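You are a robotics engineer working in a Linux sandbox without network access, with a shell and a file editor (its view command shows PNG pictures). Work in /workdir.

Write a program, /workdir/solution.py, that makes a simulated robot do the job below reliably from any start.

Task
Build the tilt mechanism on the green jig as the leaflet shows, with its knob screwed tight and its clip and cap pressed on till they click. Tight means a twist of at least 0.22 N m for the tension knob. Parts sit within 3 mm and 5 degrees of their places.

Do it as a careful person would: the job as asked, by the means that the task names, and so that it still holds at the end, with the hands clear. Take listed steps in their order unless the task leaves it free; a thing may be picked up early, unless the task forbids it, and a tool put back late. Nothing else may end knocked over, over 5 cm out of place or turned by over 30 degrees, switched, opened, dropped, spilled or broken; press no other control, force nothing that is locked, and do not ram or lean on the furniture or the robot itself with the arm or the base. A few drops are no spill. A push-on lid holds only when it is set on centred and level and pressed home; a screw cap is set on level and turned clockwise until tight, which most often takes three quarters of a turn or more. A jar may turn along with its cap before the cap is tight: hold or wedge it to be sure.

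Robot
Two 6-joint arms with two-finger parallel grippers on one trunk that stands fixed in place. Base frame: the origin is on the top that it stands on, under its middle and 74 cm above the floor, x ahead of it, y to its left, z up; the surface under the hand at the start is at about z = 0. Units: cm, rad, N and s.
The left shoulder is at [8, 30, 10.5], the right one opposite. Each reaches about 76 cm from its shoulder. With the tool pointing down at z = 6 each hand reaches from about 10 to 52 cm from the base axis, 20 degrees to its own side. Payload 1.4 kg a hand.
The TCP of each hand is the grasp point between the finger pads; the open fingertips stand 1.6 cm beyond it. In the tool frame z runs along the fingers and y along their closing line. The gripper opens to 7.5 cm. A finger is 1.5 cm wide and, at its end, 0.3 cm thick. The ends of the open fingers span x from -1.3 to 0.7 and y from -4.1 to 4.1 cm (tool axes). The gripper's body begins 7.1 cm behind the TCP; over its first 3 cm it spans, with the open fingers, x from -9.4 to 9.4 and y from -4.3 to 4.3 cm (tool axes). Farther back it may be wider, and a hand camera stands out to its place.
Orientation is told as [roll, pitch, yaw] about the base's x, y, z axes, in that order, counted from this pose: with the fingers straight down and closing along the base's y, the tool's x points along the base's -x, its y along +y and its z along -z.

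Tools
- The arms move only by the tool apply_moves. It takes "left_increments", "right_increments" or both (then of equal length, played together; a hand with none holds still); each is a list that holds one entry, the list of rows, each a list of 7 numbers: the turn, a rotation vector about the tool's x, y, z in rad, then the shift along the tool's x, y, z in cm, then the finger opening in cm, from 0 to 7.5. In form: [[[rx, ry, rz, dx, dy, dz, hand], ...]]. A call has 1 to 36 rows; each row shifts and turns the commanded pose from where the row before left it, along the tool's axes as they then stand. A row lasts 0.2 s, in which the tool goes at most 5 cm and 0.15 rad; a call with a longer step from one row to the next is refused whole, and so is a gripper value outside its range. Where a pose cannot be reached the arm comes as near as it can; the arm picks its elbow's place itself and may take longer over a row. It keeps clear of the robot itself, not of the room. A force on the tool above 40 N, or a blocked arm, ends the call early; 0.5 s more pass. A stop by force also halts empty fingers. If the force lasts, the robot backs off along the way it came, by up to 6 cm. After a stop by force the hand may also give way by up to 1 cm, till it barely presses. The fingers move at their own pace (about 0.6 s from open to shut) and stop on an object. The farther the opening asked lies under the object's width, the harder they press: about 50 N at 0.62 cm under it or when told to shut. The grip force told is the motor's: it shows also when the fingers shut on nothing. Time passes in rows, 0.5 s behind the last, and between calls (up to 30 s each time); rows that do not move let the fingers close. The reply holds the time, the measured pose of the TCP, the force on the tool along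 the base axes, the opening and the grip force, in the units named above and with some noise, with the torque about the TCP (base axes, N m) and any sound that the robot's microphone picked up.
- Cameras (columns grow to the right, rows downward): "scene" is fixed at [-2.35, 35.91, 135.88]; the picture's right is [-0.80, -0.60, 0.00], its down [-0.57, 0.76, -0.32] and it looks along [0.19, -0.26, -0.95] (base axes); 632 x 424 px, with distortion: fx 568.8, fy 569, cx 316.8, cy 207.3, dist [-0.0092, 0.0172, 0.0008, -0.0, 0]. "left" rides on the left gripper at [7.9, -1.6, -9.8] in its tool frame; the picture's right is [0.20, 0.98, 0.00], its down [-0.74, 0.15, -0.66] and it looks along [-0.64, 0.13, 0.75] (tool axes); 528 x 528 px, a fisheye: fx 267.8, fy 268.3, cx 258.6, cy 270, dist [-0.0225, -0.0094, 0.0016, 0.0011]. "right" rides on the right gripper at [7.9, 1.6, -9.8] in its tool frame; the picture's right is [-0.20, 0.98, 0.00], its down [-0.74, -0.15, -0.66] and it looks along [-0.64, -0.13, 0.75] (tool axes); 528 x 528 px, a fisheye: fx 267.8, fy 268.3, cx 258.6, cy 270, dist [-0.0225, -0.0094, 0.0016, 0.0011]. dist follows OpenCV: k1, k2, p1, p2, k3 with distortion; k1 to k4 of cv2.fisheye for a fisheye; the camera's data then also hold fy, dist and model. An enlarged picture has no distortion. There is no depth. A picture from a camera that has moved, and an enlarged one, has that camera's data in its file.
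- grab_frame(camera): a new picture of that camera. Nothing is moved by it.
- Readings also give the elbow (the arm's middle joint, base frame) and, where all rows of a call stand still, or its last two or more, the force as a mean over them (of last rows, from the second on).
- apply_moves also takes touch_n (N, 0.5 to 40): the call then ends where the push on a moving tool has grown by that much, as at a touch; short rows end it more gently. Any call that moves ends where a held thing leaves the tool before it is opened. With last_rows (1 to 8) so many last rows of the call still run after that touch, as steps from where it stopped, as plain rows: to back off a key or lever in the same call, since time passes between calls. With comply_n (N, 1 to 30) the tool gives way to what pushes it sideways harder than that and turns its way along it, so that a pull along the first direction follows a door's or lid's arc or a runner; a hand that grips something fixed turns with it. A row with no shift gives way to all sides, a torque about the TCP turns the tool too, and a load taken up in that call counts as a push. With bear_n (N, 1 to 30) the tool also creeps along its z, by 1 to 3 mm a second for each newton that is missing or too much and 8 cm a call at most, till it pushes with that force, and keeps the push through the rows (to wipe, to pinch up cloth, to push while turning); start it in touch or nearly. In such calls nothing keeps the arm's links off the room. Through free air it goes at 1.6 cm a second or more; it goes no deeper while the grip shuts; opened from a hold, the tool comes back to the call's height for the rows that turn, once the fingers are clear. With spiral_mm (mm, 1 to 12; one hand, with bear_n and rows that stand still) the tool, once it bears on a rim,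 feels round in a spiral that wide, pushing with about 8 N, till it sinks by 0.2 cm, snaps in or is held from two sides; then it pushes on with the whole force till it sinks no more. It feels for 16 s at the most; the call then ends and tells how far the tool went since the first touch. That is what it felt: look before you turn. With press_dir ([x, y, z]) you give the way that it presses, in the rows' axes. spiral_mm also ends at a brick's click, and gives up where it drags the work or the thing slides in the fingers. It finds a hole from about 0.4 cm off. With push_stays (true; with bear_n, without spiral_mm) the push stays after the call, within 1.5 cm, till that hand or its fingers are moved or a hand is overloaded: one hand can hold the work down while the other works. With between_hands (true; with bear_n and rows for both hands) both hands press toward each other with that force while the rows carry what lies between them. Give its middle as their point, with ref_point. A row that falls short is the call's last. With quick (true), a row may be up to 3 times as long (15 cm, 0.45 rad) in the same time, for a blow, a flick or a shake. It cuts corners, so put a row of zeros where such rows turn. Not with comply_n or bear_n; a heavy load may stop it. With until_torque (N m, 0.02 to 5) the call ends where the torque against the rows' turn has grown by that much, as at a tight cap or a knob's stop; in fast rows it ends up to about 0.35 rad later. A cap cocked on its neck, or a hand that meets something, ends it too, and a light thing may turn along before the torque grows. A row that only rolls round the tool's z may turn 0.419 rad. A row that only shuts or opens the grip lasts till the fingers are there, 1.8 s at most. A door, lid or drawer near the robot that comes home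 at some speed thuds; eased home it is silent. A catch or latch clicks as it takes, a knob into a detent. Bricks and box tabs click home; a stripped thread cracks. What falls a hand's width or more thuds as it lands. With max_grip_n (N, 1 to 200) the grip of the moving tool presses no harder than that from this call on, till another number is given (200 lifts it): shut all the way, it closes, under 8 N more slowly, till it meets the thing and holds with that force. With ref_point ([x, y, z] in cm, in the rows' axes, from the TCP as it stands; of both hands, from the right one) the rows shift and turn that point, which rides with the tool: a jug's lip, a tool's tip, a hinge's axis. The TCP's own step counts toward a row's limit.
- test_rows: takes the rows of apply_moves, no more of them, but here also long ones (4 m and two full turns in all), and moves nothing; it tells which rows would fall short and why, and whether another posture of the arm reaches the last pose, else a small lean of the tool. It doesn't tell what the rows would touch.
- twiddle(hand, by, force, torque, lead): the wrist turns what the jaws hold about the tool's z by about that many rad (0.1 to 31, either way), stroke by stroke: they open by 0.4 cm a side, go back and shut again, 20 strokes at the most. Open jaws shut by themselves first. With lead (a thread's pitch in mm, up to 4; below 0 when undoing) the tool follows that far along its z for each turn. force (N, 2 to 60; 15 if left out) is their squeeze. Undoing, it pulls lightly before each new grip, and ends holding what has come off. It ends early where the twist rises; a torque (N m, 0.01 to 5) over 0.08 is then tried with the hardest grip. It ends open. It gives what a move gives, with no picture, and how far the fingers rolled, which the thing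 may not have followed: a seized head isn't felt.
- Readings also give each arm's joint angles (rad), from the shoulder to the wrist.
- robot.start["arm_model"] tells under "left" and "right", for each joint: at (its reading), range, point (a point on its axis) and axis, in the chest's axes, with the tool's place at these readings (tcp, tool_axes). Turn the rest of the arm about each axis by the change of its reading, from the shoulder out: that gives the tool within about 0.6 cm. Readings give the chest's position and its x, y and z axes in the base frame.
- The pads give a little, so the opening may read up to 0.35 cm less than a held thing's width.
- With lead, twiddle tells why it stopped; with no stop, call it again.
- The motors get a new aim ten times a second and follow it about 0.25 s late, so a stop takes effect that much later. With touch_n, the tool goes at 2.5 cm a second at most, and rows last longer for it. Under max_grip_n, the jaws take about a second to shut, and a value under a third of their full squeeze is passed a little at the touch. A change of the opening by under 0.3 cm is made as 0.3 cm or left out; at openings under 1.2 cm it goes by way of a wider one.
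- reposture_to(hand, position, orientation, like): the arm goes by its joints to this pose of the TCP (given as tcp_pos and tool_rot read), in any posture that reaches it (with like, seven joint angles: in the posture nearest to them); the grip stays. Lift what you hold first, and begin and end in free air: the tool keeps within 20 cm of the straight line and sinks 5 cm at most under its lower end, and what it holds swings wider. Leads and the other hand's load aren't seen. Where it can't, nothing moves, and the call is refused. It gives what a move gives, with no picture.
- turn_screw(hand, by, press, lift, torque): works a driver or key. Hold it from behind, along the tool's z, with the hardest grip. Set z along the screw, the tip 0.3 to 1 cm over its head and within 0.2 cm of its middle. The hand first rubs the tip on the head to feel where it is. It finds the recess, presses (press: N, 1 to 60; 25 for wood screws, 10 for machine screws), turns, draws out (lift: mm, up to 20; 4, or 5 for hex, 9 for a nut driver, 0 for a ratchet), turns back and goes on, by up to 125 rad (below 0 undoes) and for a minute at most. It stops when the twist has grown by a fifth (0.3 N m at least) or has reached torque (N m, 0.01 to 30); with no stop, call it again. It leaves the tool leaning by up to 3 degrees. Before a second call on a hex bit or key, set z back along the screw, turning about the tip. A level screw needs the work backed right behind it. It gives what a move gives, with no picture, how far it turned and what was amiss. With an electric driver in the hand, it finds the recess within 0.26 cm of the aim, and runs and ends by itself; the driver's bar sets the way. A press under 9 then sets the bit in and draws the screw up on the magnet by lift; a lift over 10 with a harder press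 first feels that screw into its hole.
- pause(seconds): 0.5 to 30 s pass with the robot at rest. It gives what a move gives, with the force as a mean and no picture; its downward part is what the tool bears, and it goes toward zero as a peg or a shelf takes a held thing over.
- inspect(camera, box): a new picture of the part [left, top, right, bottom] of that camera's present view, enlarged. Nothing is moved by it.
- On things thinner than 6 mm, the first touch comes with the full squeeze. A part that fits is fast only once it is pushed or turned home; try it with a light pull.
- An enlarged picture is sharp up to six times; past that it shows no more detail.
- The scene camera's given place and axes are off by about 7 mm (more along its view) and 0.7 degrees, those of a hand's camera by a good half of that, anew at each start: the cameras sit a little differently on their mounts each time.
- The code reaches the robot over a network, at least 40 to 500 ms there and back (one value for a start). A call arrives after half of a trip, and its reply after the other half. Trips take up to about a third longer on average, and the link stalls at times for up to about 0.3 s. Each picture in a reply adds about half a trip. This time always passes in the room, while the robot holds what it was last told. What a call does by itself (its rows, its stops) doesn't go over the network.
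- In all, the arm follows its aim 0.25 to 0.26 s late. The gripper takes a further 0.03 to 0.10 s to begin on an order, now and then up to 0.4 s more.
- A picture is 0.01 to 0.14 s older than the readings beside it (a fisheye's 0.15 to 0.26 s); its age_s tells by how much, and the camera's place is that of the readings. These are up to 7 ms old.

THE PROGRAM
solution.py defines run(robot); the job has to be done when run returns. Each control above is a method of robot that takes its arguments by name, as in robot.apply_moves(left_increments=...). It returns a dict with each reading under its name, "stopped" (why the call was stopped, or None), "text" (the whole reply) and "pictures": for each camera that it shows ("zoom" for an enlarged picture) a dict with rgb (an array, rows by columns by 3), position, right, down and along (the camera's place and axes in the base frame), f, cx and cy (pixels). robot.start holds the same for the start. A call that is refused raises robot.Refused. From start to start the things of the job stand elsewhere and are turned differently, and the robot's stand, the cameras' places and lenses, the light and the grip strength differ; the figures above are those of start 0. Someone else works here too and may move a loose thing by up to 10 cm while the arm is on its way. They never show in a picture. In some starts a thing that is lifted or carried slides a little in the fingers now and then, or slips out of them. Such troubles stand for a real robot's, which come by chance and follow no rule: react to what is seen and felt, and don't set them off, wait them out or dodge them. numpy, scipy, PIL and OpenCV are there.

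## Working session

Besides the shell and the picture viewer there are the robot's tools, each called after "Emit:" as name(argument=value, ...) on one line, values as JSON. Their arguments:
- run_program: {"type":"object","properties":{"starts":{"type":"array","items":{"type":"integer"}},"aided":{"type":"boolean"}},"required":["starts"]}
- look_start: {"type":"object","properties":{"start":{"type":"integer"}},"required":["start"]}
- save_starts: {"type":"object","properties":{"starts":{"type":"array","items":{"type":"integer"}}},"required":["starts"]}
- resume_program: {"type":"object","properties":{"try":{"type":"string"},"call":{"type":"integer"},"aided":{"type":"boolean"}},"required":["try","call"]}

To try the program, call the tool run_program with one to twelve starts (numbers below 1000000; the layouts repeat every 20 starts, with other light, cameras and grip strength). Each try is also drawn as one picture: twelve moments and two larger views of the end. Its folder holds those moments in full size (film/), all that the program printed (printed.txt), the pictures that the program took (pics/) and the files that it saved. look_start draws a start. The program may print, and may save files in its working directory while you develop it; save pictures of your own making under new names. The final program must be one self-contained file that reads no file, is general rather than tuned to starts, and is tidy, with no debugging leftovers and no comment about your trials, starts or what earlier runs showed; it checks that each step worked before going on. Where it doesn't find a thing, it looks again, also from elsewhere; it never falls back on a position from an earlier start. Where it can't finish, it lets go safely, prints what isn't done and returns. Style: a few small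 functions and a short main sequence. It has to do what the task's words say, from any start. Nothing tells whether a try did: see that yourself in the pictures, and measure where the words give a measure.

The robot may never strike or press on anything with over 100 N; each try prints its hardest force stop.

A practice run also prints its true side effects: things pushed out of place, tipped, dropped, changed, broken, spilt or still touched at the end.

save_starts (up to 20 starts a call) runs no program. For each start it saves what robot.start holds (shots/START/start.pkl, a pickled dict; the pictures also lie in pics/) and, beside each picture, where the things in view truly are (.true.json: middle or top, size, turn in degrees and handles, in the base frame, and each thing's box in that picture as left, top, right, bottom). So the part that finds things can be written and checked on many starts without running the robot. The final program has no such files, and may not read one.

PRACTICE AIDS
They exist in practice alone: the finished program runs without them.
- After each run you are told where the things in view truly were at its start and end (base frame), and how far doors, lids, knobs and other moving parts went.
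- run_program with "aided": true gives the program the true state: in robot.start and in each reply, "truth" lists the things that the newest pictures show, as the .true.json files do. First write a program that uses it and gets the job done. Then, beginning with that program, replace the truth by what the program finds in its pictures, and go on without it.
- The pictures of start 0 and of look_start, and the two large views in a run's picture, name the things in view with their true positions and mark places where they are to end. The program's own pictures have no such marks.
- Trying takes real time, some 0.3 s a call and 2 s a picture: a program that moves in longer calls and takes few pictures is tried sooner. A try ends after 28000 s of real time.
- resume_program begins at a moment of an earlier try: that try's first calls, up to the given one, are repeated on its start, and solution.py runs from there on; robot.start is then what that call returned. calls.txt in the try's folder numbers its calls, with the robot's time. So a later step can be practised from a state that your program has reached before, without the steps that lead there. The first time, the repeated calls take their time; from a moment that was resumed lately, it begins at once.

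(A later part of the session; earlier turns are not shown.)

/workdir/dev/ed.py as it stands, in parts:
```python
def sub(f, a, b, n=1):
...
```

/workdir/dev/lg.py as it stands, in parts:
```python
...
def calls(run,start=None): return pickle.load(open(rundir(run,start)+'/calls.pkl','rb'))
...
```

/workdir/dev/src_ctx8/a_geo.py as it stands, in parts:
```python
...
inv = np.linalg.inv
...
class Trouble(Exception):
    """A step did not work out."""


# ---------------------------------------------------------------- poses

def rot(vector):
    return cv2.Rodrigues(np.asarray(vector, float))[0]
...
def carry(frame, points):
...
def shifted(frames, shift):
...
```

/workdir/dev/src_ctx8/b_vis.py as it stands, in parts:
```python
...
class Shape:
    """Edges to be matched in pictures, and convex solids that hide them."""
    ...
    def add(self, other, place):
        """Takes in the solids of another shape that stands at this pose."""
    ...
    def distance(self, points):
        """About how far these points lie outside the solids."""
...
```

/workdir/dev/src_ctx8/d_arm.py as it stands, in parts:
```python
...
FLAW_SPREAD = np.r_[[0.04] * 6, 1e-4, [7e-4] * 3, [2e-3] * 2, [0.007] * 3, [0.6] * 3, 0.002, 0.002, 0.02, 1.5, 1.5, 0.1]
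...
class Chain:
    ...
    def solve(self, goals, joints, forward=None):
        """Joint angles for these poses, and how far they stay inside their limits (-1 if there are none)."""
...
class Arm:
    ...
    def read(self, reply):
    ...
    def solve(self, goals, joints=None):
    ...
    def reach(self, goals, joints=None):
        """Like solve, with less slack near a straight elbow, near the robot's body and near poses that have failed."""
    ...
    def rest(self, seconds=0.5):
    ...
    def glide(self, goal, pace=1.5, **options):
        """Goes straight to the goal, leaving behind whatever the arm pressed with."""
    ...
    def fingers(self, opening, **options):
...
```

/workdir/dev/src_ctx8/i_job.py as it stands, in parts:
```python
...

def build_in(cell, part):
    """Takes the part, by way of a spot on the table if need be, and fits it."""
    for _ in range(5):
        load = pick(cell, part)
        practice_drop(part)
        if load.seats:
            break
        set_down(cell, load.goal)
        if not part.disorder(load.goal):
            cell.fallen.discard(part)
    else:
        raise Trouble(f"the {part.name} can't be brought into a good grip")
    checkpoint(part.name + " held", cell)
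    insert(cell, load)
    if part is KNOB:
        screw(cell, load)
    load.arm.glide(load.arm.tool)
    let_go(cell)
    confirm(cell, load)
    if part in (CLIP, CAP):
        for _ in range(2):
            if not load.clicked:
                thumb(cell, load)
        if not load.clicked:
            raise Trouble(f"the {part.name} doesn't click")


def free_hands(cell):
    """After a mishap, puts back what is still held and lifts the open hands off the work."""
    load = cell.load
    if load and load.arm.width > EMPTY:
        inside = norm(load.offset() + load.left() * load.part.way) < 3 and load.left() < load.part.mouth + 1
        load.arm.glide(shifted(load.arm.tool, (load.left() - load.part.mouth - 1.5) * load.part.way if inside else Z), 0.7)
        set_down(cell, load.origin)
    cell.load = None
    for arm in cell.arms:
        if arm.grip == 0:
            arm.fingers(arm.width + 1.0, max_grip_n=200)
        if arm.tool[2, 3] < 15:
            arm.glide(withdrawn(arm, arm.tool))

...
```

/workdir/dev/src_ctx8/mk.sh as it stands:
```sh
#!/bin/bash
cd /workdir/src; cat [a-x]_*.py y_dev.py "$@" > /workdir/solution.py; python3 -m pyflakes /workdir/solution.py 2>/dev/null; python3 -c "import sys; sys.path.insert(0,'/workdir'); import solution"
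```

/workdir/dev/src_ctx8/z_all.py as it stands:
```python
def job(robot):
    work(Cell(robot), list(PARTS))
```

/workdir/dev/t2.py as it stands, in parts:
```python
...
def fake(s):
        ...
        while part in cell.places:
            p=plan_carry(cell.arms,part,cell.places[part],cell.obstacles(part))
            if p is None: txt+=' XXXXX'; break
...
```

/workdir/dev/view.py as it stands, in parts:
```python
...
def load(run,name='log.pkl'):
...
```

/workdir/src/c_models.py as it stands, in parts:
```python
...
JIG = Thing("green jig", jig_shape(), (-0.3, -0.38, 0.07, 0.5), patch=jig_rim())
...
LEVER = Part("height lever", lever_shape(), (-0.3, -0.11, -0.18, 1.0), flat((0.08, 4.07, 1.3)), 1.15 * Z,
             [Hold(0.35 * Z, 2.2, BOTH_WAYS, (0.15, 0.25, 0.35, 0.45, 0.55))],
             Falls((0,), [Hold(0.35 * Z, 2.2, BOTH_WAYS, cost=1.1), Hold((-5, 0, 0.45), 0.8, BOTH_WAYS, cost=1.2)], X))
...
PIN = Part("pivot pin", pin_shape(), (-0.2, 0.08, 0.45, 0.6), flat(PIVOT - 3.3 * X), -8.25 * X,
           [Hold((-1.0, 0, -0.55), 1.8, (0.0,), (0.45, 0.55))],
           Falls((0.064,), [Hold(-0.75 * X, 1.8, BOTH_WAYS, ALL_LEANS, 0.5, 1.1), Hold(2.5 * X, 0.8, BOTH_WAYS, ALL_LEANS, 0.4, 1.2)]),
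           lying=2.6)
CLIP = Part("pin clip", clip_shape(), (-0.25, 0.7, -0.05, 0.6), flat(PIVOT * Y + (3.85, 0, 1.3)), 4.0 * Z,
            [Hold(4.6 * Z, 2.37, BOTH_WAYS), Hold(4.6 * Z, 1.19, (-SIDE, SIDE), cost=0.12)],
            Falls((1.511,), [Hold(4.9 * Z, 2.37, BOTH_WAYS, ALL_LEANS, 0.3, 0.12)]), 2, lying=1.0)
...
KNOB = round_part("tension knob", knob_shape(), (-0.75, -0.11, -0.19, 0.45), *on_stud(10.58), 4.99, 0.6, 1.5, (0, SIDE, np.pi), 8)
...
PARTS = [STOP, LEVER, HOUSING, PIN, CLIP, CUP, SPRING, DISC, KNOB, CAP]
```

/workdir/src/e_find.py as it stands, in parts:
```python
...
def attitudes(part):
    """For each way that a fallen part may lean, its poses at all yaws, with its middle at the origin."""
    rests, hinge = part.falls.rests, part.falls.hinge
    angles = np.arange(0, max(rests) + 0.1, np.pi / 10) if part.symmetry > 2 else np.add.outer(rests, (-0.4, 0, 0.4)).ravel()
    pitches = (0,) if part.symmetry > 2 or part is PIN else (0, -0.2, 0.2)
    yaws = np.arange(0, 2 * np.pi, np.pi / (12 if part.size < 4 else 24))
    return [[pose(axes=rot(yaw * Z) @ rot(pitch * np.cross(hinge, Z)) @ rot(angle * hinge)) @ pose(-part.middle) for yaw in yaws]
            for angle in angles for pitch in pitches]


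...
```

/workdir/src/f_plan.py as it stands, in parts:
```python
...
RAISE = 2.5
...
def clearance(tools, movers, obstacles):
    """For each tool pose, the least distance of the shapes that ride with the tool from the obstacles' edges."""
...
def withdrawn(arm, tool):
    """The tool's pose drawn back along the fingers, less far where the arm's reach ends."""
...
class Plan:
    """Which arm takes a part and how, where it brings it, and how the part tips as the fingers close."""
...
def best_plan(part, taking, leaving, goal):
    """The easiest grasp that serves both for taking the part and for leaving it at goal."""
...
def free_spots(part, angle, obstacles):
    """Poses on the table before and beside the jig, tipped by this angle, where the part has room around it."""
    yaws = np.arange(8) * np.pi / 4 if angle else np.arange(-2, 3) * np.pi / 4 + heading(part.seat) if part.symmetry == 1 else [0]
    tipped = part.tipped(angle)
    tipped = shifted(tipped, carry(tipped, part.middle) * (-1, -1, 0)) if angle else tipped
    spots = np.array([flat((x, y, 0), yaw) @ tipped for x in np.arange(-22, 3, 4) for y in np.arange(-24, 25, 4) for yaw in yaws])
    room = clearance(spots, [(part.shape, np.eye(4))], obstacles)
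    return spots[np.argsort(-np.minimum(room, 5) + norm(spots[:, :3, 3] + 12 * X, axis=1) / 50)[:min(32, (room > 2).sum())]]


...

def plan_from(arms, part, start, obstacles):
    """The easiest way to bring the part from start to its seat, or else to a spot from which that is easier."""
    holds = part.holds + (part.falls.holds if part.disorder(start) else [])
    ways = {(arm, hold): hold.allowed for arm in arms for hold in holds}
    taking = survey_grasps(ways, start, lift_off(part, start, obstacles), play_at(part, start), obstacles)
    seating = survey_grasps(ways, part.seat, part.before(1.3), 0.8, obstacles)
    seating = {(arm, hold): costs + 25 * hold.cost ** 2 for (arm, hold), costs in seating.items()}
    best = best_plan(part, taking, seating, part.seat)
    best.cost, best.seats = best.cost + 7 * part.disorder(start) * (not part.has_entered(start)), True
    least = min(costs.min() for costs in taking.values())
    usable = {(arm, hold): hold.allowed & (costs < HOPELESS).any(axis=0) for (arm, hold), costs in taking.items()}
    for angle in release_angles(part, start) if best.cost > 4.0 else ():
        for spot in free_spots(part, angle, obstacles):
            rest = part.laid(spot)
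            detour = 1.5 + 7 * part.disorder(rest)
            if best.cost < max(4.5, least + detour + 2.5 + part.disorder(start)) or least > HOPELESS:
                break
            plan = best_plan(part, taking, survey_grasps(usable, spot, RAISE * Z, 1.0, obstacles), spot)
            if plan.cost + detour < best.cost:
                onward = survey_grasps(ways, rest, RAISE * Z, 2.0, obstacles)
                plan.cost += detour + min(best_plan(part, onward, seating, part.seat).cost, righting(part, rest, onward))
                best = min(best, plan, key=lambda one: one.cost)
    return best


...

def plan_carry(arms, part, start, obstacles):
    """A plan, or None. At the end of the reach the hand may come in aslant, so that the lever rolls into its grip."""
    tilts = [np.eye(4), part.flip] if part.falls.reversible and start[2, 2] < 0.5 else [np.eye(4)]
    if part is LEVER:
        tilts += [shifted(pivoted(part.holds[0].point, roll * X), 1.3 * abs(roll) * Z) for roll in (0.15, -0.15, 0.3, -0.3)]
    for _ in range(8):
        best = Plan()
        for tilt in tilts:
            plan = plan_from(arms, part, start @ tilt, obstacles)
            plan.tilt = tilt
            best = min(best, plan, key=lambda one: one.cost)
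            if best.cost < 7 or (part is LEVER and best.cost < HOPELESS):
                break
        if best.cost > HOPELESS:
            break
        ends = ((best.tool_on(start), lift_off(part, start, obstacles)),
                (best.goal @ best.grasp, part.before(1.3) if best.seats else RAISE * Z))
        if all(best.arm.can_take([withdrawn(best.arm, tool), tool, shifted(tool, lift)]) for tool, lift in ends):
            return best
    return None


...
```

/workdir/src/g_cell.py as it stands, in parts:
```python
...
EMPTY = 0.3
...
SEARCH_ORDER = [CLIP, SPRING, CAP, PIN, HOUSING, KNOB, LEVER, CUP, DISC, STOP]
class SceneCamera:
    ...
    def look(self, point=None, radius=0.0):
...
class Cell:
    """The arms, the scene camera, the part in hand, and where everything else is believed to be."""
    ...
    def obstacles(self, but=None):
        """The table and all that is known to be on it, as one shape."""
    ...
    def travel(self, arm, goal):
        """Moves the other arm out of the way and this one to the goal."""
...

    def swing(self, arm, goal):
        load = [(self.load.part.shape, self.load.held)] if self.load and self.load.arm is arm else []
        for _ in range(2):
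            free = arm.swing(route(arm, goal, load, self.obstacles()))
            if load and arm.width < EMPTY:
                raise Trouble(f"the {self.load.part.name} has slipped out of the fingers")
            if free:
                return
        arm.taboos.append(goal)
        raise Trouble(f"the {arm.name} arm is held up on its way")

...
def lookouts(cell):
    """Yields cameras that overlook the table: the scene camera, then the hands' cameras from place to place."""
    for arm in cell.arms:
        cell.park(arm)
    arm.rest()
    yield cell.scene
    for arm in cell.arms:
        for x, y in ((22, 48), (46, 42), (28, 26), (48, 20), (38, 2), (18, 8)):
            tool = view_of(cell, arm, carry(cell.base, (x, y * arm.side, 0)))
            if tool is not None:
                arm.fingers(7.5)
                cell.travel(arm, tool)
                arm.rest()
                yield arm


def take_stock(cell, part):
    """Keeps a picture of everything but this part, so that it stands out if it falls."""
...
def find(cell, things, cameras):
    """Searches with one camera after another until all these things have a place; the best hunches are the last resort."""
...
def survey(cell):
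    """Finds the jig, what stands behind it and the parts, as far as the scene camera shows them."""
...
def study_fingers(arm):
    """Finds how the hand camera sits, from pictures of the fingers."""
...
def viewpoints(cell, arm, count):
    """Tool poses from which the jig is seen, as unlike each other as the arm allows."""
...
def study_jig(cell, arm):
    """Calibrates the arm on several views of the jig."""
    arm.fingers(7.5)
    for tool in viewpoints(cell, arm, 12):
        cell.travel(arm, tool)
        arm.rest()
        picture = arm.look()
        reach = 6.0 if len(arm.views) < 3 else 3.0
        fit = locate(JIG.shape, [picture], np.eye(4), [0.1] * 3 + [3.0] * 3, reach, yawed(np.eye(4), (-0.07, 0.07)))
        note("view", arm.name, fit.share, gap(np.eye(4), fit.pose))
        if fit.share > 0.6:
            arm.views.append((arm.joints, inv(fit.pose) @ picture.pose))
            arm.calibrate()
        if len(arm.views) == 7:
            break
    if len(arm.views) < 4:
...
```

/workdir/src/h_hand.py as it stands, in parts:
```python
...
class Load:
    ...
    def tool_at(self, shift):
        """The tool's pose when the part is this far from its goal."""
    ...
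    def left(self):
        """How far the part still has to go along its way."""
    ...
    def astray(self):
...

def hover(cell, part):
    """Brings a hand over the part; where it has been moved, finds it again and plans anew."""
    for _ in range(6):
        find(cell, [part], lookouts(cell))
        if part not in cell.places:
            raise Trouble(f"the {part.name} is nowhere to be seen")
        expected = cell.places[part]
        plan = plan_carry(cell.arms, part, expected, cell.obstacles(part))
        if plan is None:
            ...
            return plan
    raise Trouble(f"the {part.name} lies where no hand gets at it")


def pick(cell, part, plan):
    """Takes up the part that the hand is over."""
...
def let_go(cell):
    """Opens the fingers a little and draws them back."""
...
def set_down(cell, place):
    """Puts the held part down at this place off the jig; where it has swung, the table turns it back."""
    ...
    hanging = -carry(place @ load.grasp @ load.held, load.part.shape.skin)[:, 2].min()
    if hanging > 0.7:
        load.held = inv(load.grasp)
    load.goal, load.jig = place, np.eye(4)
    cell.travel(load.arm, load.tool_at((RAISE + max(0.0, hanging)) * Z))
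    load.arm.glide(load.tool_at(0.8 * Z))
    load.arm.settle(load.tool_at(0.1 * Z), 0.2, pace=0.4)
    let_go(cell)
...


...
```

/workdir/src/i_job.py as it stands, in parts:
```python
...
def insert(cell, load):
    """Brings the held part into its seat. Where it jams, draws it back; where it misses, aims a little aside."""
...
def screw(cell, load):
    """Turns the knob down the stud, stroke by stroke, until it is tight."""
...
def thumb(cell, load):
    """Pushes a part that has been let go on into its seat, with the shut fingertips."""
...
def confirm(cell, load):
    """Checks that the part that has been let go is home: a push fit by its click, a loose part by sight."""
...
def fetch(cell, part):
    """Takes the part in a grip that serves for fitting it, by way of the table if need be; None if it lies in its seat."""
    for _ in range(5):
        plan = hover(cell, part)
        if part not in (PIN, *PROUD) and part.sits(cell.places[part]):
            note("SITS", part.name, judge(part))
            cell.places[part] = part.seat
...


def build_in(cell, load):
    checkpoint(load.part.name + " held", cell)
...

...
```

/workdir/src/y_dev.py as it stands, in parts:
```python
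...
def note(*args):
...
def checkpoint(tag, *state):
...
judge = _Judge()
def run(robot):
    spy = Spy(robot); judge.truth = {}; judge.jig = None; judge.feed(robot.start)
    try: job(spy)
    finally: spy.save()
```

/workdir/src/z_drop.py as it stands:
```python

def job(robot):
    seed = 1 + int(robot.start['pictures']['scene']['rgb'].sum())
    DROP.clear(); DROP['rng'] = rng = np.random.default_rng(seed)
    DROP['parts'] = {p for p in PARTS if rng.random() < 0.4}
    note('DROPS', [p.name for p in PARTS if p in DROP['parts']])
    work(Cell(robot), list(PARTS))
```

```bash
cd /workdir/runs; awk '$1>=715 && $1<=760' 029_start139/notes.txt | cut -c1-200; echo; awk '$1>=468 && $1<=520' 029_start152/notes.txt | cut -c1-200; python3 - <<'E'
import pickle
for d,a,b in (('029_start139',731,742),('029_start152',487,494)):
    s,log=pickle.load(open(d+'/calls.pkl','rb'))
    for i in range(a-1,b):
        n,k,r=log[i]
        print(i+1,n,[v if not isinstance(v,list) else (len(v[0]),v[0][-1]) for v in k.values()],r.get('left_tcp_pos'),r.get('left_ft_force'),r.get('left_grip_width'))
E
grep -h -B1 -A1 '    jig 0.[0-4]' 027_start142/notes.txt 029_start104/notes.txt 029_start139/notes.txt 029_start147/notes.txt 028_start148/notes.txt| cut -c1-150 | grep -v refit | head -50
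```

```text
 718 fallen pin clip left 0.66 97.65 1 est-true [-0.33 0.09 -0.36] tilt 86 est tilt 86.50
 718 hover [0.04 -0.06 -0.50 -0.05 -0.29 -0.35]
 721 sight pin clip 0.73 102.66 [0.06 0.04 -0.47 0.01 0.02 0.28] 0.26
 731 sight pin clip 0.69 93.06 [0.04 0.10 -0.23 -0.11 -0.03 -0.38] -0.12
 739    >> apply_moves stopped in row 1 (left hand): the force on the tool passed its limit at 42 N (the readings are from after the stop); the commanded pose is now the measured one
 741 grip 2.30 52.10 [-0.90 1.20 5.80] [3.26 0.04 4.59]
 744    refit 0.53 62.01 [-0.01 -0.69 -0.18 -0.02 -0.01 0.02] slid 0.63 78.98 [-0.40 3.98 -0.62 0.32 0.02 -0.37] TAKEN
 744 CHECKPOINT pin clip held
 745 PECK pin clip [0.00 0.00 0.00]
 749    jig 0.97 79.83 [0.13 0.14 0.11 0.20 -0.02 -0.07]
 749    refit 0.62 133.73 [0.17 -0.52 -0.86 -0.10 -0.08 0.05] slid 0.80 168.79 [0.04 -6.58 -0.62 -0.37 -0.06 0.27] TAKEN
 749 align miss [-0.11 7.56 0.28 0.60 0.22 0.04] est-true [-0.22 0.11 0.05] tilt 8
 754    jig 0.79 69.10 [0.41 0.27 0.14 0.34 0.09 -0.13]
 754    refit 0.80 170.15 [-0.03 0.00 -0.11 0.01 -0.01 -0.01] slid 0.84 179.94 [-0.35 -0.31 -0.30 -0.01 0.00 0.01] 
 754 align miss [0.12 0.79 -0.09 0.14 0.11 0.00] est-true [-0.25 0.12 0.10] tilt 2
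 754    push 4.71 lag 0.00 off [-0.12 -0.79 0.09 -0.04 -0.15 4.71] [1.20 -0.90 -0.50] 2.30
 755    push 4.57 lag 0.05 off [0.12 -0.38 0.15 -0.07 -0.04 4.57] [-0.10 -1.30 0.40] 2.30
 756    push 4.28 lag -0.04 off [-0.02 0.09 -0.15 -0.13 0.05 4.28] [1.10 -1.40 1.20] 2.30
 757    push 4.19 lag 0.07 off [-0.13 0.08 -0.10 0.01 0.01 4.19] [-0.20 -0.30 1.60] 2.30
 758    push 3.97 lag 0.06 off [-0.12 0.02 0.01 0.10 -0.04 3.97] [-0.90 0.40 0.80] 2.30
 759    push 3.43 lag 0.02 off [-0.19 0.01 0.04 0.16 -0.00 3.43] [-0.90 -0.30 1.70] 2.30
 760    push 2.89 lag -0.02 off [-0.12 0.02 0.01 0.13 0.01 2.89] [0.70 -0.50 2.50] 2.30

 470 plan pin clip 11.62 left 2.37 1.57 0.95 [3.85 -0.47 1.30] [0.00 0.00 0.00] goal tilt 0.00 True
 474 fallen pin clip left 0.67 99.00 1 est-true [-0.39 -0.17 -0.07] tilt 86 est tilt 86.51
 474 hover [0.06 0.08 -0.38 -0.11 -0.47 -0.07]
 477 sight pin clip 0.72 105.00 [0.02 0.01 -0.01 0.02 0.05 -0.02] 0.25
 487 sight pin clip 0.73 103.00 [-0.18 0.10 -0.11 -0.13 -0.15 -0.21] 0.03
 490    >> apply_moves stopped in row 1 (left hand): the force on the tool passed its limit at 43 N (the readings are from after the stop); the commanded pose is now the measured one
 492 grip 2.31 52.90 [-0.50 0.00 4.50] [3.95 -0.01 4.59]
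 495    refit 0.60 74.00 [-0.11 -0.23 -0.02 -0.07 0.01 -0.02] slid 0.81 112.00 [-0.29 2.13 -0.65 0.04 0.00 -0.36] TAKEN
 495 CHECKPOINT pin clip held
 496 PECK pin clip [0.00 0.00 0.00]
 500    jig 0.83 68.57 [0.05 0.27 0.15 0.24 0.06 0.04]
 500    refit 0.74 177.04 [-0.00 -0.46 -0.36 0.01 -0.04 0.04] slid 0.78 184.79 [-0.21 -3.06 -0.36 -0.05 -0.03 0.10] 
 500 align miss [0.21 0.83 -0.08 0.26 0.12 -0.02] est-true [-0.17 0.11 0.03] tilt 3
 505    jig 0.76 64.13 [0.10 0.44 0.23 0.34 0.03 0.06]
 505    refit 0.72 173.25 [-0.01 -0.35 -0.36 0.02 -0.03 0.04] slid 0.78 184.83 [-0.29 -3.27 -0.37 -0.06 -0.03 0.10] 
 505 align miss [0.28 0.67 -0.06 0.12 0.04 -0.04] est-true [-0.23 0.18 0.05] tilt 2
 505    push 4.76 lag 0.00 off [-0.28 -0.67 0.06 -0.01 -0.07 4.76] [-2.70 1.10 -0.20] 2.31
 506    push 4.59 lag 0.04 off [-0.17 -0.20 -0.15 0.02 0.08 4.59] [-1.40 1.30 0.30] 2.31
 507    push 4.32 lag -0.03 off [0.04 0.15 -0.22 -0.01 -0.04 4.32] [-1.30 1.80 0.40] 2.31
 508    push 4.11 lag -0.04 off [0.19 0.39 -0.04 -0.10 0.11 4.11] [2.10 -1.50 2.00] 2.31
 509    push 3.82 lag -0.12 off [0.04 0.21 -0.11 -0.05 0.10 3.82] [1.30 -1.50 0.90] 2.31
 510    push 3.31 lag -0.13 off [-0.02 0.09 -0.09 -0.04 0.04 3.31] [0.00 -0.30 3.20] 2.31
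 511    push 2.86 lag -0.09 off [-0.02 -0.02 -0.09 0.02 0.01 2.86] [-0.10 0.20 2.80] 2.31
 512    push 2.47 lag 0.03 off [-0.02 0.09 -0.20 -0.06 -0.06 2.47] [-0.70 1.10 2.30] 2.31
 513    push 2.23 lag 0.29 off [0.16 -0.30 0.04 -0.01 -0.00 2.23] [-0.90 1.40 6.40] 2.31
 514    push 2.14 lag 0.45 off [0.30 -0.64 -0.00 0.13 0.11 2.14] [-4.60 -0.20 10.60] 2.31
 515    push 2.18 lag 0.48 off [0.32 -0.98 0.00 0.37 0.05 2.18] [-5.90 2.30 6.50] 2.31
 516    push 2.23 lag 0.52 off [0.19 -1.10 0.15 0.43 0.06 2.22] [-0.80 -3.10 6.70] 2.31
 517    push 2.24 lag 0.53 off [-0.30 -1.41 0.25 0.51 0.06 2.24] [-5.80 2.40 3.10] 2.31
 518    push 2.21 lag 0.50 off [-0.24 -1.35 0.06 0.56 -0.06 2.21] [-3.00 1.60 4.90] 2.31
 519    push 2.23 lag 0.51 off [0.06 -1.51 0.49 0.61 -0.02 2.23] [1.10 -1.20 3.70] 2.31
 520    push 2.25 lag 0.52 off [-0.24 -1.81 0.76 0.61 -0.05 2.24] [-2.70 1.70 1.00] 2.31
 187 PECK rubber stop [0.00 0.00 0.00]
 191    jig 0.44 240.17 [0.74 0.91 0.23 -0.15 -0.13 -0.36]
--
 357 PECK height lever [0.00 0.00 0.00]
 361    jig 0.35 181.87 [-0.04 0.81 0.52 0.01 0.01 -0.34]
 361 align miss [0.35 1.27 0.29 -0.16 0.18 -0.50] est-true [-0.17 0.01 -0.17] tilt 1
 366    jig 0.41 204.62 [0.20 1.28 0.86 -0.06 0.03 -0.33]
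--
 373 PECK height lever [-0.16 -0.02 0.00]
 377    jig 0.39 197.55 [0.06 1.26 1.06 -0.18 0.03 -0.37]
--
 388    press 0.37 0.58 lag 0.57 off [-0.12 -0.18 -0.36 -0.11 -0.06 -0.37] [2.70 -1.10 15.90] 2.13
 392    jig 0.39 175.38 [-0.32 1.13 0.80 -0.26 -0.01 -0.41]
--
 811 PECK pin clip [0.00 0.00 0.00]
 815    jig 0.46 36.10 [0.09 -0.04 -0.02 -0.03 -0.06 0.02]
 815 align miss [1.12 0.81 -0.24 0.23 0.22 -0.47] est-true [0.16 0.36 -0.22] tilt 4
 822    jig 0.46 36.56 [0.29 -0.09 0.01 0.01 -0.03 -0.03]
--
 770 PECK pin clip [0.00 0.00 0.00]
 774    jig 0.35 30.00 [0.15 0.18 0.16 0.33 0.07 -0.13]
--
 789 PECK pin clip [-0.14 -0.00 -0.00]
 793    jig 0.37 31.85 [0.06 0.13 0.16 0.30 0.05 -0.10]
--
 450    press 0.26 0.49 lag 0.74 off [-0.10 -0.69 -0.06 0.02 0.05 -0.26] [-2.40 -0.30 14.10] 3.76
 454    jig 0.39 130.16 [0.11 0.10 0.09 -0.01 -0.04 -0.11]
--
 770 PECK pin clip [0.00 0.00 0.00]
 774    jig 0.40 32.73 [-0.05 0.97 0.16 0.28 -0.11 0.05]
--
 795 PECK pin clip [0.00 0.00 0.00]
 799    jig 0.41 33.73 [0.05 0.93 0.23 0.37 -0.17 0.09]
--
1014 PECK pin clip [0.00 0.00 0.00]
1018    jig 0.39 32.23 [0.18 0.91 0.43 0.40 -0.14 0.11]Traceback (most recent call last):
  File "<stdin>", line 6, in <module>
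TypeError: object of type 'int' has no len()
```

```bash
cd /workdir/src; cp -r /workdir/src /workdir/dev/src_ctx9; PYTHONPATH=/workdir/dev python3 - <<'E'
from ed import *
sub('a_geo.py','''    """A step did not work out."""
''','''    """A step did not work out."""


class Impasse(Trouble):
    """A thorough search has brought nothing, so that trying again will hardly help."""
''')
# viewpoints and lookouts that turn out to be out of reach are skipped
sub('g_cell.py','''    def swing(self, arm, goal):
        load =''','''    def visit(self, arm, goal):
        """Takes the open hand to a place to look from; tells whether it got there."""
        arm.fingers(7.5)
        try:
            self.travel(arm, goal)
        except Trouble:
            return False
        arm.rest()
        return True

    def swing(self, arm, goal):
        load =''')
sub('g_cell.py','''            if tool is not None:
                arm.fingers(7.5)
                cell.travel(arm, tool)
                arm.rest()
                yield arm
''','''            if tool is not None and cell.visit(arm, tool):
                yield arm
''')
sub('g_cell.py','''    arm.fingers(7.5)
    for tool in viewpoints(cell, arm, 12):
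        cell.travel(arm, tool)
        arm.rest()
        picture = arm.look()
''','''    for tool in viewpoints(cell, arm, 12):
        if arm.reach(tool)[1] < 0.03 or not cell.visit(arm, tool):
            continue
        picture = arm.look()
''')
sub('g_cell.py','''    def visit(self, arm, goal):
        """Takes the open hand to a place to look from; tells whether it got there."""
        arm.fingers(7.5)
''','''    def visit(self, arm, goal):
        """Takes the open hand to a place to look from; tells whether it got there."""
        if arm.grip < 7.5:
            arm.fingers(7.5)
''')
sub('e_find.py','''    angles = np.arange(0, max(rests) + 0.1, np.pi / 10) if part.symmetry > 2 else np.add.outer(rests, (-0.4, 0, 0.4)).ravel()
''','''    angles = np.arange(0, max(rests) + 0.1, np.pi / 10) if part.symmetry > 2 else np.add.outer(rests, (-0.4, 0, 0.4)).ravel()
    angles = np.r_[angles, -0.3, 0, 0.3] if part is CLIP else angles
''')
# planner: a part that isn't due is only put aside
sub('f_plan.py','''    room = clearance(spots, [(part.shape, np.eye(4))], obstacles)
    return spots''','''    room = clearance(spots, [(part.shape, np.eye(4))], Shape().add(obstacles, np.eye(4)).add(LEVER.shape, LEVER.seat))
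    return spots''')
sub('f_plan.py','def plan_from(arms, part, start, obstacles):','def plan_from(arms, part, start, obstacles, due):')
sub('f_plan.py','''"""The easiest way to bring the part from start to its seat, or else to a spot from which that is easier."""''',
 '''"""The easiest way to bring the part from start to its seat if it is due, or else to a spot from which that is easy."""''')
sub('f_plan.py','''    best = best_plan(part, taking, seating, part.seat)
''','''    best = best_plan(part, taking, seating, part.seat) if due else Plan()
''')
sub('f_plan.py','def plan_carry(arms, part, start, obstacles):','def plan_carry(arms, part, start, obstacles, due):')
sub('f_plan.py','plan_from(arms, part, start @ tilt, obstacles)','plan_from(arms, part, start @ tilt, obstacles, due)')
sub('h_hand.py','def hover(cell, part):','def hover(cell, part, due):')
sub('h_hand.py','''    for _ in range(6):
        find(cell, [part], lookouts(cell))
        if part not in cell.places:
            raise Trouble(''','''    for _ in range(5):
        find(cell, [part], lookouts(cell))
        if part not in cell.places:
            raise Impasse(''')
sub('h_hand.py','plan_carry(cell.arms, part, expected, cell.obstacles(part))','plan_carry(cell.arms, part, expected, cell.obstacles(part), due)')
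sub('h_hand.py','raise Trouble(f"the {part.name} lies where no hand gets at it")','raise Impasse(f"the {part.name} lies where no hand gets at it")')
sub('h_hand.py','''    if hanging > 0.7:
        load.held = inv(load.grasp)
    load.goal, load.jig = place, np.eye(4)
''','''    load.goal, load.jig = place, np.eye(4)
    if hanging > 0.7 or load.arm.solve(load.tool_at(RAISE * Z))[1] < 0.02:
        load.held = inv(load.grasp)
''')
sub('i_job.py','plan = hover(cell, part)\n','plan = hover(cell, part, True)\n')
s=open('i_job.py').read()
s=s[:s.index('def build_in(')]+'''def build_in(cell, part):
    """Fetches the part and fits it, unless it is found lying in its seat."""
    load = fetch(cell, part)
    if load:
        checkpoint(part.name + " held", cell)
        insert(cell, load)
        if part is KNOB:
            screw(cell, load)
        load.arm.glide(load.arm.tool)
        let_go(cell)
        confirm(cell, load)
        cell.built[part] = load


def put_aside(cell, part):
    load = pick(cell, part, hover(cell, part, False))
    set_down(cell, load.goal)


def in_the_way(cell, part):
    """The later parts that lie where this one will reach out over the table."""
    later = [other for other in PARTS[PARTS.index(part) + 1:] if other in cell.places]
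    return [other for other in later
            if part.shape.distance(carry(inv(part.seat) @ cell.places[other], other.shape.skin)).min() < 1.2]


def free_hands(cell):
    """After a mishap, puts back what is still held and lifts the open hands off the work."""
    load = cell.load
    if load and load.arm.width > EMPTY:
        inside = load.astray() < 3 and load.left() < load.part.mouth + 1
        load.arm.glide(shifted(load.arm.tool, (load.left() - load.part.mouth - 1.5) * load.part.way if inside else Z), 0.7)
        set_down(cell, load.origin)
    cell.load = None
    for arm in cell.arms:
        if arm.grip == 0:
            arm.fingers(arm.width + 1.0, max_grip_n=200)
        if arm.tool[2, 3] < 15:
            arm.glide(withdrawn(arm, arm.tool))


def recover(cell, part):
    """Makes ready for a new try. Where the clip has balked, the pin may not be quite home."""
    balked = part is CLIP and cell.load and cell.load.arm.width > EMPTY
    cell.fallen.add(part)
    free_hands(cell)
    if balked:
        thumb(cell, cell.built[PIN])


def persist(cell, step, part):
    """Does a step with a part; after a mishap, finds the part and tries anew."""
    take_stock(cell, part)
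    mishaps = 0
    while True:
        try:
            if mishaps:
                recover(cell, part)
            return step(cell, part)
        except Trouble as trouble:
            note("TROUBLE", trouble)
            mishaps += 3 if isinstance(trouble, Impasse) else 1
            if mishaps >= 6:
                raise
            print(f"Trying again: {trouble}.")


def prepare(cell):
    """Finds the jig, calibrates both arms on it, and finds the parts."""
    survey(cell)
    for arm in cell.arms:
        study_fingers(arm)
    for arm in cell.arms:
        study_jig(cell, arm)
        note('flaws', arm.flaws / FLAW_SPREAD)
    find(cell, SEARCH_ORDER, lookouts(cell))


def stand_clear(robot, cell):
    """Puts down what is still held and takes both hands away from the work, as far as that goes."""
    for step in (free_hands, free_hands, *(functools.partial(Cell.park, arm=arm) for arm in cell.arms)):
        try:
            step(cell)
        except (Trouble, robot.Refused) as trouble:
            print(f"While clearing the hands: {trouble}.")


def work(robot, cell, todo):
    try:
        if JIG not in cell.places: prepare(cell)
        while todo:
            checkpoint(todo[0].name, cell)
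            for other in in_the_way(cell, todo[0]):
                persist(cell, put_aside, other)
            persist(cell, build_in, todo[0])
            todo.pop(0)
    except (Trouble, robot.Refused) as trouble:
        print(f"Stopped: {trouble}. Not fitted: {', '.join(part.name for part in todo)}.")
    stand_clear(robot, cell)

'''
open('i_job.py','w').write(s)
sub('z_all.py','work(Cell','work(robot, Cell'); sub('z_drop.py','work(Cell','work(robot, Cell')
sub('../dev/t2.py','cell.obstacles(part))','cell.obstacles(part),True)')
E
./mk.sh z_all.py; cd ../dev; cat > t7.py <<'E'
from t2 import *
for s in range(20):
    cell=fake(s); out=[]
    for part in PARTS:
        for o in in_the_way(cell,part):
            t=time.time();p=plan_carry(cell.arms,o,cell.places[o],cell.obstacles(o),False); print(s,part.name,o.name,p.cost,p.arm.name,p.goal[:3,3],p.seats,time.time()-t)
            cell.places[o]=p.goal
        cell.places[part]=part.seat
E
python3 t7.py
```

```text
1 height lever knob cap 2.0592431604128727 left [-22.   8.   0.] False 1.8192684650421143
13 height lever knob cap 2.0595438142296003 left [-22.   8.   0.] False 1.934112548828125
```

```bash
cd /workdir/src; PYTHONPATH=/workdir/dev python3 - <<'E'
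from ed import *
sub('i_job.py','''    take_stock(cell, part)
    mishaps = 0
    while True:
        try:
            if mishaps:
                recover(cell, part)
''','''    mishaps = 0
    while True:
        try:
            if mishaps:
                recover(cell, part)
            else:
                take_stock(cell, part)
''')
E
cat > final.py <<'E'
"""Writes the final single file from the sources, without the development lines."""
import glob,re,sys
out=[]
for f in sorted(glob.glob('/workdir/src/[a-x]_*.py')):
    text=open(f).read().strip('\n')
    lines=[l for l in text.split('\n') if not re.match(r'\s*(note|show|checkpoint|practice_drop|dump_scene)\(|\s*judge\.base|\s*load\.pictures = ',l)]
    out.append('\n'.join(lines))
s='\n\n\n'.join(out)+'\n'
def sub(a,b):
    global s
    assert s.count(a)==1,a
    s=s.replace(a,b)
sub('def work(robot, cell, todo):\n','def run(robot):\n    cell, todo = Cell(robot), list(PARTS)\n')
sub('if JIG not in cell.places: prepare(cell)','prepare(cell)')
open(sys.argv[1],'w').write(s)
E
python3 final.py /tmp/final.py; python3 -m pyflakes /tmp/final.py; wc /tmp/final.py; awk 'length>130' /tmp/final.py | wc -l; grep -n 'judge\|note(\|DROP' /tmp/final.py; ./mk.sh z_all.py
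```

```text
 1981 11828 95315 /tmp/final.py
2
1749:    """Offsets at which to try the part, first along the line of sight, which the camera judges least well."""
python3.13: No module named pyflakes
```

Emit:
run_program(starts=[173,161,174,172,175,160,177,162], aided=true)

```text
start 173: the program ran to its end; ended at 1296 s after 956 calls; force stops 0; side effects: none; picture: runs/030_start173/film.png
truly, at the start (base frame, cm): rubber stop middle [34.1, 26.2, 0.7], turned -14.0 degrees; height lever middle [18.3, 42.7, 0.7], turned 71.0 degrees; rocker housing middle [21.5, 31.5, 2.6], turned -10.0 degrees; pivot pin middle [34.9, -13.6, 2.6], turned -64.0 degrees; spring cup middle [22.9, -9.0, 0.6], turned -103.0 degrees; tension spring middle [43.8, -29.6, 2.0], turned 142.0 degrees; thrust disc middle [22.0, -22.9, 0.5], turned -24.0 degrees; pin clip middle [37.2, -17.9, 3.8], turned -64.0 degrees; tension knob middle [22.0, 5.3, 1.5], turned 97.0 degrees; knob cap middle [27.6, 13.3, 0.9], turned -117.0 degrees; pin rest middle [36.1, -15.7, 1.4], turned -64.0 degrees; mounting plate middle [41.4, 8.0, 6.6], turned -90.0 degrees; tilt mechanism leaflet middle [65.4, 11.9, 13.3], turned -92.0 degrees; stock box middle [68.9, -38.0, 5.0], turned -92.0 degrees; stock box middle [69.9, 55.0, 4.5], turned -87.0 degrees
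truly, at the end (base frame, cm): height lever middle [36.1, 11.9, 2.0], turned -90.0 degrees; rocker housing middle [41.5, 8.1, 5.4], turned -90.0 degrees; pivot pin middle [41.5, 7.5, 3.9], turned -90.0 degrees; spring cup middle [41.4, 1.7, 6.0], turned -88.0 degrees; tension spring middle [41.5, 1.7, 7.7], turned 172.0 degrees; thrust disc middle [41.5, 1.7, 10.1], turned -9.0 degrees; pin clip middle [45.3, 7.5, 4.1], turned -89.0 degrees; tension knob middle [41.5, 1.8, 12.1], turned 108.0 degrees; knob cap middle [41.5, 1.8, 13.7], turned -160.0 degrees
Trying again: the rocker housing isn't between the fingers.
Trying again: the rocker housing isn't between the fingers.

start 161: the program ran to its end; ended at 1156 s after 812 calls; force stops 0; side effects: none; picture: runs/030_start161/film.png
truly, at the start (base frame, cm): rubber stop middle [22.2, 30.6, 0.7], turned 83.0 degrees; height lever middle [46.3, 47.8, 0.7], turned -12.0 degrees; rocker housing middle [39.7, 30.4, 2.6], turned -6.0 degrees; pivot pin middle [33.0, -13.9, 2.6], turned -113.0 degrees; spring cup middle [20.6, 4.0, 0.6], turned -25.0 degrees; tension spring middle [50.9, -10.3, 2.0], turned -3.0 degrees; thrust disc middle [43.4, -8.0, 0.5], turned -2.0 degrees; pin clip middle [31.2, -18.4, 3.8], turned -113.0 degrees; tension knob middle [55.6, -17.5, 1.5], turned 64.0 degrees; knob cap middle [27.1, 15.0, 0.9], turned 81.0 degrees; pin rest middle [32.2, -16.2, 1.4], turned -113.0 degrees; mounting plate middle [41.4, 8.0, 6.6], turned -90.0 degrees; stock box middle [68.9, -38.0, 5.0], turned -92.0 degrees; tilt mechanism leaflet middle [66.7, 10.1, 13.3], turned -91.0 degrees; stock box middle [69.9, 55.0, 4.5], turned -87.0 degrees
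truly, at the end (base frame, cm): height lever middle [35.9, 11.9, 2.0], turned -90.0 degrees; rocker housing middle [41.4, 8.0, 5.4], turned -90.0 degrees; pivot pin middle [41.5, 7.4, 3.9], turned -90.0 degrees; spring cup middle [41.5, 1.8, 6.0], turned -11.0 degrees; tension spring middle [41.5, 1.8, 7.7], turned -3.0 degrees; thrust disc middle [41.5, 1.8, 10.1], turned 13.0 degrees; pin clip middle [45.3, 7.4, 4.1], turned -92.0 degrees; tension knob middle [41.5, 1.7, 12.1], turned 60.0 degrees; knob cap middle [41.5, 1.7, 13.7], turned 37.0 degrees

start 174: the program ran to its end; ended at 1018 s after 773 calls; force stops 0; side effects: none; picture: runs/030_start174/film.png
truly, at the start (base frame, cm): rubber stop middle [29.0, 40.7, 0.7], turned -114.0 degrees; height lever middle [41.1, 32.7, 0.7], turned 34.0 degrees; rocker housing middle [12.0, 10.5, 2.6], turned -63.0 degrees; pivot pin middle [36.2, -10.3, 2.6], turned -89.0 degrees; spring cup middle [36.2, -35.9, 0.6], turned -45.0 degrees; tension spring middle [25.4, -5.1, 2.0], turned 54.0 degrees; thrust disc middle [49.6, -20.9, 0.5], turned -45.0 degrees; pin clip middle [36.4, -15.1, 3.8], turned -89.0 degrees; tension knob middle [21.2, -11.7, 1.5], turned -85.0 degrees; knob cap middle [27.7, 50.2, 0.9], turned 99.0 degrees; pin rest middle [36.4, -12.7, 1.4], turned -89.0 degrees; mounting plate middle [41.4, 8.0, 6.6], turned -90.0 degrees; tilt mechanism leaflet middle [66.4, 13.7, 13.3], turned -89.0 degrees; stock box middle [68.9, -38.0, 5.0], turned -92.0 degrees; stock box middle [69.9, 55.0, 4.5], turned -87.0 degrees
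truly, at the end (base frame, cm): height lever middle [36.0, 12.0, 2.0], turned -90.0 degrees; rocker housing middle [41.4, 8.1, 5.4], turned -90.0 degrees; pivot pin middle [41.4, 7.4, 3.9], turned -90.0 degrees; spring cup middle [41.4, 1.7, 6.0], turned 14.0 degrees; tension spring middle [41.4, 1.7, 7.7], turned 39.0 degrees; thrust disc middle [41.5, 1.7, 10.1], turned -16.0 degrees; pin clip middle [45.3, 7.4, 4.1], turned -90.0 degrees; tension knob middle [41.4, 1.8, 12.1], turned -74.0 degrees; knob cap middle [41.4, 1.8, 13.7], turned 10.0 degrees

start 172: the program ran to its end; ended at 1171 s after 931 calls; force stops 0; side effects: none; picture: runs/030_start172/film.png
truly, at the start (base frame, cm): rubber stop middle [22.1, 6.1, 0.7], turned 156.0 degrees; height lever middle [38.7, 49.6, 0.7], turned -156.0 degrees; rocker housing middle [34.4, 31.2, 2.6], turned -173.0 degrees; pivot pin middle [23.0, -3.0, 2.6], turned -73.0 degrees; spring cup middle [20.9, -18.0, 0.6], turned 8.0 degrees; tension spring middle [51.6, -5.7, 2.0], turned 88.0 degrees; thrust disc middle [44.9, -9.2, 0.5], turned -110.0 degrees; pin clip middle [24.6, -7.6, 3.8], turned -73.0 degrees; tension knob middle [45.5, -25.1, 1.5], turned 129.0 degrees; knob cap middle [18.3, 13.9, 0.9], turned 130.0 degrees; mounting plate middle [41.4, 13.0, 6.6], turned -90.0 degrees; stock box middle [68.9, -33.0, 5.0], turned -92.0 degrees; tilt mechanism leaflet middle [66.8, 14.4, 13.3], turned -91.0 degrees; pin rest middle [23.9, -5.3, 1.4], turned -73.0 degrees; stock box middle [69.9, 60.0, 4.5], turned -87.0 degrees
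truly, at the end (base frame, cm): height lever middle [35.9, 17.0, 2.0], turned -90.0 degrees; rocker housing middle [41.3, 13.0, 5.4], turned -90.0 degrees; pivot pin middle [41.4, 12.4, 3.9], turned -90.0 degrees; spring cup middle [41.4, 6.8, 6.0], turned 37.0 degrees; tension spring middle [41.4, 6.8, 7.7], turned 102.0 degrees; thrust disc middle [41.4, 6.8, 10.1], turned -110.0 degrees; pin clip middle [45.2, 12.4, 4.1], turned -90.0 degrees; tension knob middle [41.3, 6.7, 12.1], turned 137.0 degrees; knob cap middle [41.3, 6.7, 13.7], turned 115.0 degrees
Trying again: the height lever isn't between the fingers.

start 175: the program ran to its end; ended at 1236 s after 873 calls; force stops 0; side effects: none; picture: runs/030_start175/film.png
truly, at the start (base frame, cm): rubber stop middle [37.7, 26.6, 0.7], turned -56.0 degrees; height lever middle [25.1, 39.6, 0.7], turned -96.0 degrees; rocker housing middle [37.4, 18.4, 2.6], turned -14.0 degrees; pivot pin middle [36.4, -25.0, 2.6], turned -82.0 degrees; spring cup middle [45.7, -23.8, 0.6], turned 75.0 degrees; tension spring middle [24.6, -21.9, 2.0], turned 50.0 degrees; thrust disc middle [23.0, -6.3, 0.5], turned -86.0 degrees; pin clip middle [37.1, -29.8, 3.8], turned -82.0 degrees; tension knob middle [47.8, -33.6, 1.5], turned -62.0 degrees; knob cap middle [15.6, 19.2, 0.9], turned 93.0 degrees; pin rest middle [36.8, -27.4, 1.4], turned -82.0 degrees; mounting plate middle [41.4, -2.0, 6.6], turned -90.0 degrees; stock box middle [69.9, 45.0, 4.5], turned -87.0 degrees; stock box middle [68.9, -48.0, 5.0], turned -92.0 degrees; tilt mechanism leaflet middle [65.1, 1.1, 13.3], turned -90.0 degrees
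truly, at the end (base frame, cm): rubber stop middle [41.5, 5.4, 2.0], turned -85.0 degrees; height lever middle [36.0, 2.0, 2.0], turned -91.0 degrees; rocker housing middle [41.4, -2.0, 5.4], turned -90.0 degrees; pivot pin middle [41.5, -2.5, 3.9], turned -90.0 degrees; spring cup middle [41.4, -8.2, 6.0], turned 117.0 degrees; tension spring middle [41.4, -8.2, 7.7], turned 95.0 degrees; thrust disc middle [41.4, -8.2, 10.1], turned -131.0 degrees; pin clip middle [45.2, -2.5, 4.1], turned -89.0 degrees; tension knob middle [41.4, -8.2, 12.1], turned -32.0 degrees; knob cap middle [41.4, -8.2, 13.7], turned 32.0 degrees; pin rest middle [36.9, -27.4, 1.4], turned -82.0 degrees
Trying again: the spring cup is no longer under the hand.

start 160: the program ran to its end; ended at 1000 s after 866 calls; force stops 1, the hardest at 42 N; side effects: none; picture: runs/030_start160/film.png
truly, at the start (base frame, cm): rubber stop middle [30.2, 16.3, 0.7], turned -146.0 degrees; height lever middle [27.5, 36.7, 0.7], turned -161.0 degrees; rocker housing middle [49.9, 32.4, 2.6], turned 78.0 degrees; pivot pin middle [34.2, -20.2, 2.6], turned -101.0 degrees; spring cup middle [21.8, -9.9, 0.6], turned -140.0 degrees; tension spring middle [9.6, -15.9, 2.0], turned -120.0 degrees; thrust disc middle [27.1, -36.6, 0.5], turned -142.0 degrees; pin clip middle [33.4, -24.9, 3.8], turned -101.0 degrees; tension knob middle [47.5, -23.8, 1.5], turned 35.0 degrees; knob cap middle [22.3, -1.3, 0.9], turned 166.0 degrees; pin rest middle [33.9, -22.6, 1.4], turned -101.0 degrees; mounting plate middle [41.4, -2.0, 6.6], turned -90.0 degrees; stock box middle [69.9, 45.0, 4.5], turned -87.0 degrees; stock box middle [68.9, -48.0, 5.0], turned -92.0 degrees; tilt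 mechanism leaflet middle [65.0, -2.6, 13.3], turned -92.0 degrees
truly, at the end (base frame, cm): height lever middle [35.9, 1.9, 2.0], turned -90.0 degrees; rocker housing middle [41.4, -1.9, 5.4], turned -90.0 degrees; pivot pin middle [41.4, -2.5, 3.9], turned -91.0 degrees; spring cup middle [41.5, -8.2, 6.0], turned -141.0 degrees; tension spring middle [41.5, -8.2, 7.7], turned -120.0 degrees; thrust disc middle [41.4, -8.3, 10.1], turned -87.0 degrees; pin clip middle [45.3, -2.6, 4.1], turned -88.0 degrees; tension knob middle [41.4, -8.2, 12.1], turned 61.0 degrees; knob cap middle [41.4, -8.2, 13.7], turned 151.0 degrees; pin rest middle [33.9, -22.6, 1.4], turned -101.0 degrees

start 177: the program ran to its end; ended at 1105 s after 778 calls; force stops 0; side effects: none; picture: runs/030_start177/film.png
truly, at the start (base frame, cm): rubber stop middle [24.7, 15.3, 0.7], turned -73.0 degrees; height lever middle [29.1, 38.8, 0.7], turned 46.0 degrees; rocker housing middle [46.7, 43.7, 2.6], turned -100.0 degrees; pivot pin middle [39.3, -14.2, 2.6], turned -96.0 degrees; spring cup middle [32.5, -31.4, 0.6], turned -116.0 degrees; tension spring middle [24.8, -4.8, 2.0], turned -136.0 degrees; thrust disc middle [46.5, -27.9, 0.5], turned 170.0 degrees; pin clip middle [38.9, -19.0, 3.8], turned -96.0 degrees; tension knob middle [9.7, -14.8, 1.5], turned 96.0 degrees; knob cap middle [48.8, 27.2, 0.9], turned -168.0 degrees; pin rest middle [39.2, -16.6, 1.4], turned -96.0 degrees; mounting plate middle [41.4, 8.0, 6.6], turned -90.0 degrees; stock box middle [68.9, -38.0, 5.0], turned -92.0 degrees; tilt mechanism leaflet middle [64.7, 7.7, 13.3], turned -89.0 degrees; stock box middle [69.9, 55.0, 4.5], turned -87.0 degrees
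truly, at the end (base frame, cm): height lever middle [35.9, 12.1, 2.0], turned -90.0 degrees; rocker housing middle [41.4, 8.1, 5.4], turned -90.0 degrees; pivot pin middle [41.4, 7.5, 3.9], turned -90.0 degrees; spring cup middle [41.3, 1.9, 6.0], turned -72.0 degrees; tension spring middle [41.3, 1.9, 7.7], turned -106.0 degrees; thrust disc middle [41.4, 1.9, 10.1], turned -147.0 degrees; pin clip middle [45.2, 7.5, 4.1], turned -89.0 degrees; tension knob middle [41.4, 1.8, 12.1], turned 151.0 degrees; knob cap middle [41.4, 1.8, 13.7], turned 146.0 degrees

start 162: the program ran to its end; ended at 1355 s after 882 calls; force stops 0; side effects: none; picture: runs/030_start162/film.png
truly, at the start (base frame, cm): rubber stop middle [41.9, 25.4, 0.7], turned 79.0 degrees; height lever middle [37.0, 49.8, 0.7], turned 147.0 degrees; rocker housing middle [33.2, 32.7, 2.6], turned 7.0 degrees; pivot pin middle [25.0, -1.7, 2.6], turned -102.0 degrees; spring cup middle [47.9, -9.5, 0.6], turned 15.0 degrees; tension spring middle [38.2, -15.2, 2.0], turned 67.0 degrees; thrust disc middle [56.1, -19.6, 0.5], turned -110.0 degrees; pin clip middle [24.1, -6.4, 3.8], turned -102.0 degrees; tension knob middle [40.7, -28.7, 1.5], turned 121.0 degrees; knob cap middle [55.7, 40.1, 0.9], turned 6.0 degrees; mounting plate middle [41.4, 8.0, 6.6], turned -90.0 degrees; stock box middle [68.9, -38.0, 5.0], turned -92.0 degrees; pin rest middle [24.6, -4.1, 1.4], turned -102.0 degrees; tilt mechanism leaflet middle [63.6, 6.0, 13.3], turned -87.0 degrees; stock box middle [69.9, 55.0, 4.5], turned -87.0 degrees
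truly, at the end (base frame, cm): height lever middle [36.0, 12.0, 2.0], turned -90.0 degrees; rocker housing middle [41.5, 8.0, 5.4], turned -90.0 degrees; pivot pin middle [41.4, 7.4, 3.9], turned -90.0 degrees; spring cup middle [41.4, 1.8, 6.0], turned 31.0 degrees; tension spring middle [41.5, 1.7, 7.7], turned 99.0 degrees; thrust disc middle [41.5, 1.7, 10.1], turned -111.0 degrees; pin clip middle [45.3, 7.4, 4.1], turned -90.0 degrees; tension knob middle [41.4, 1.7, 12.1], turned 150.0 degrees; knob cap middle [41.4, 1.7, 13.7], turned -54.0 degrees
```

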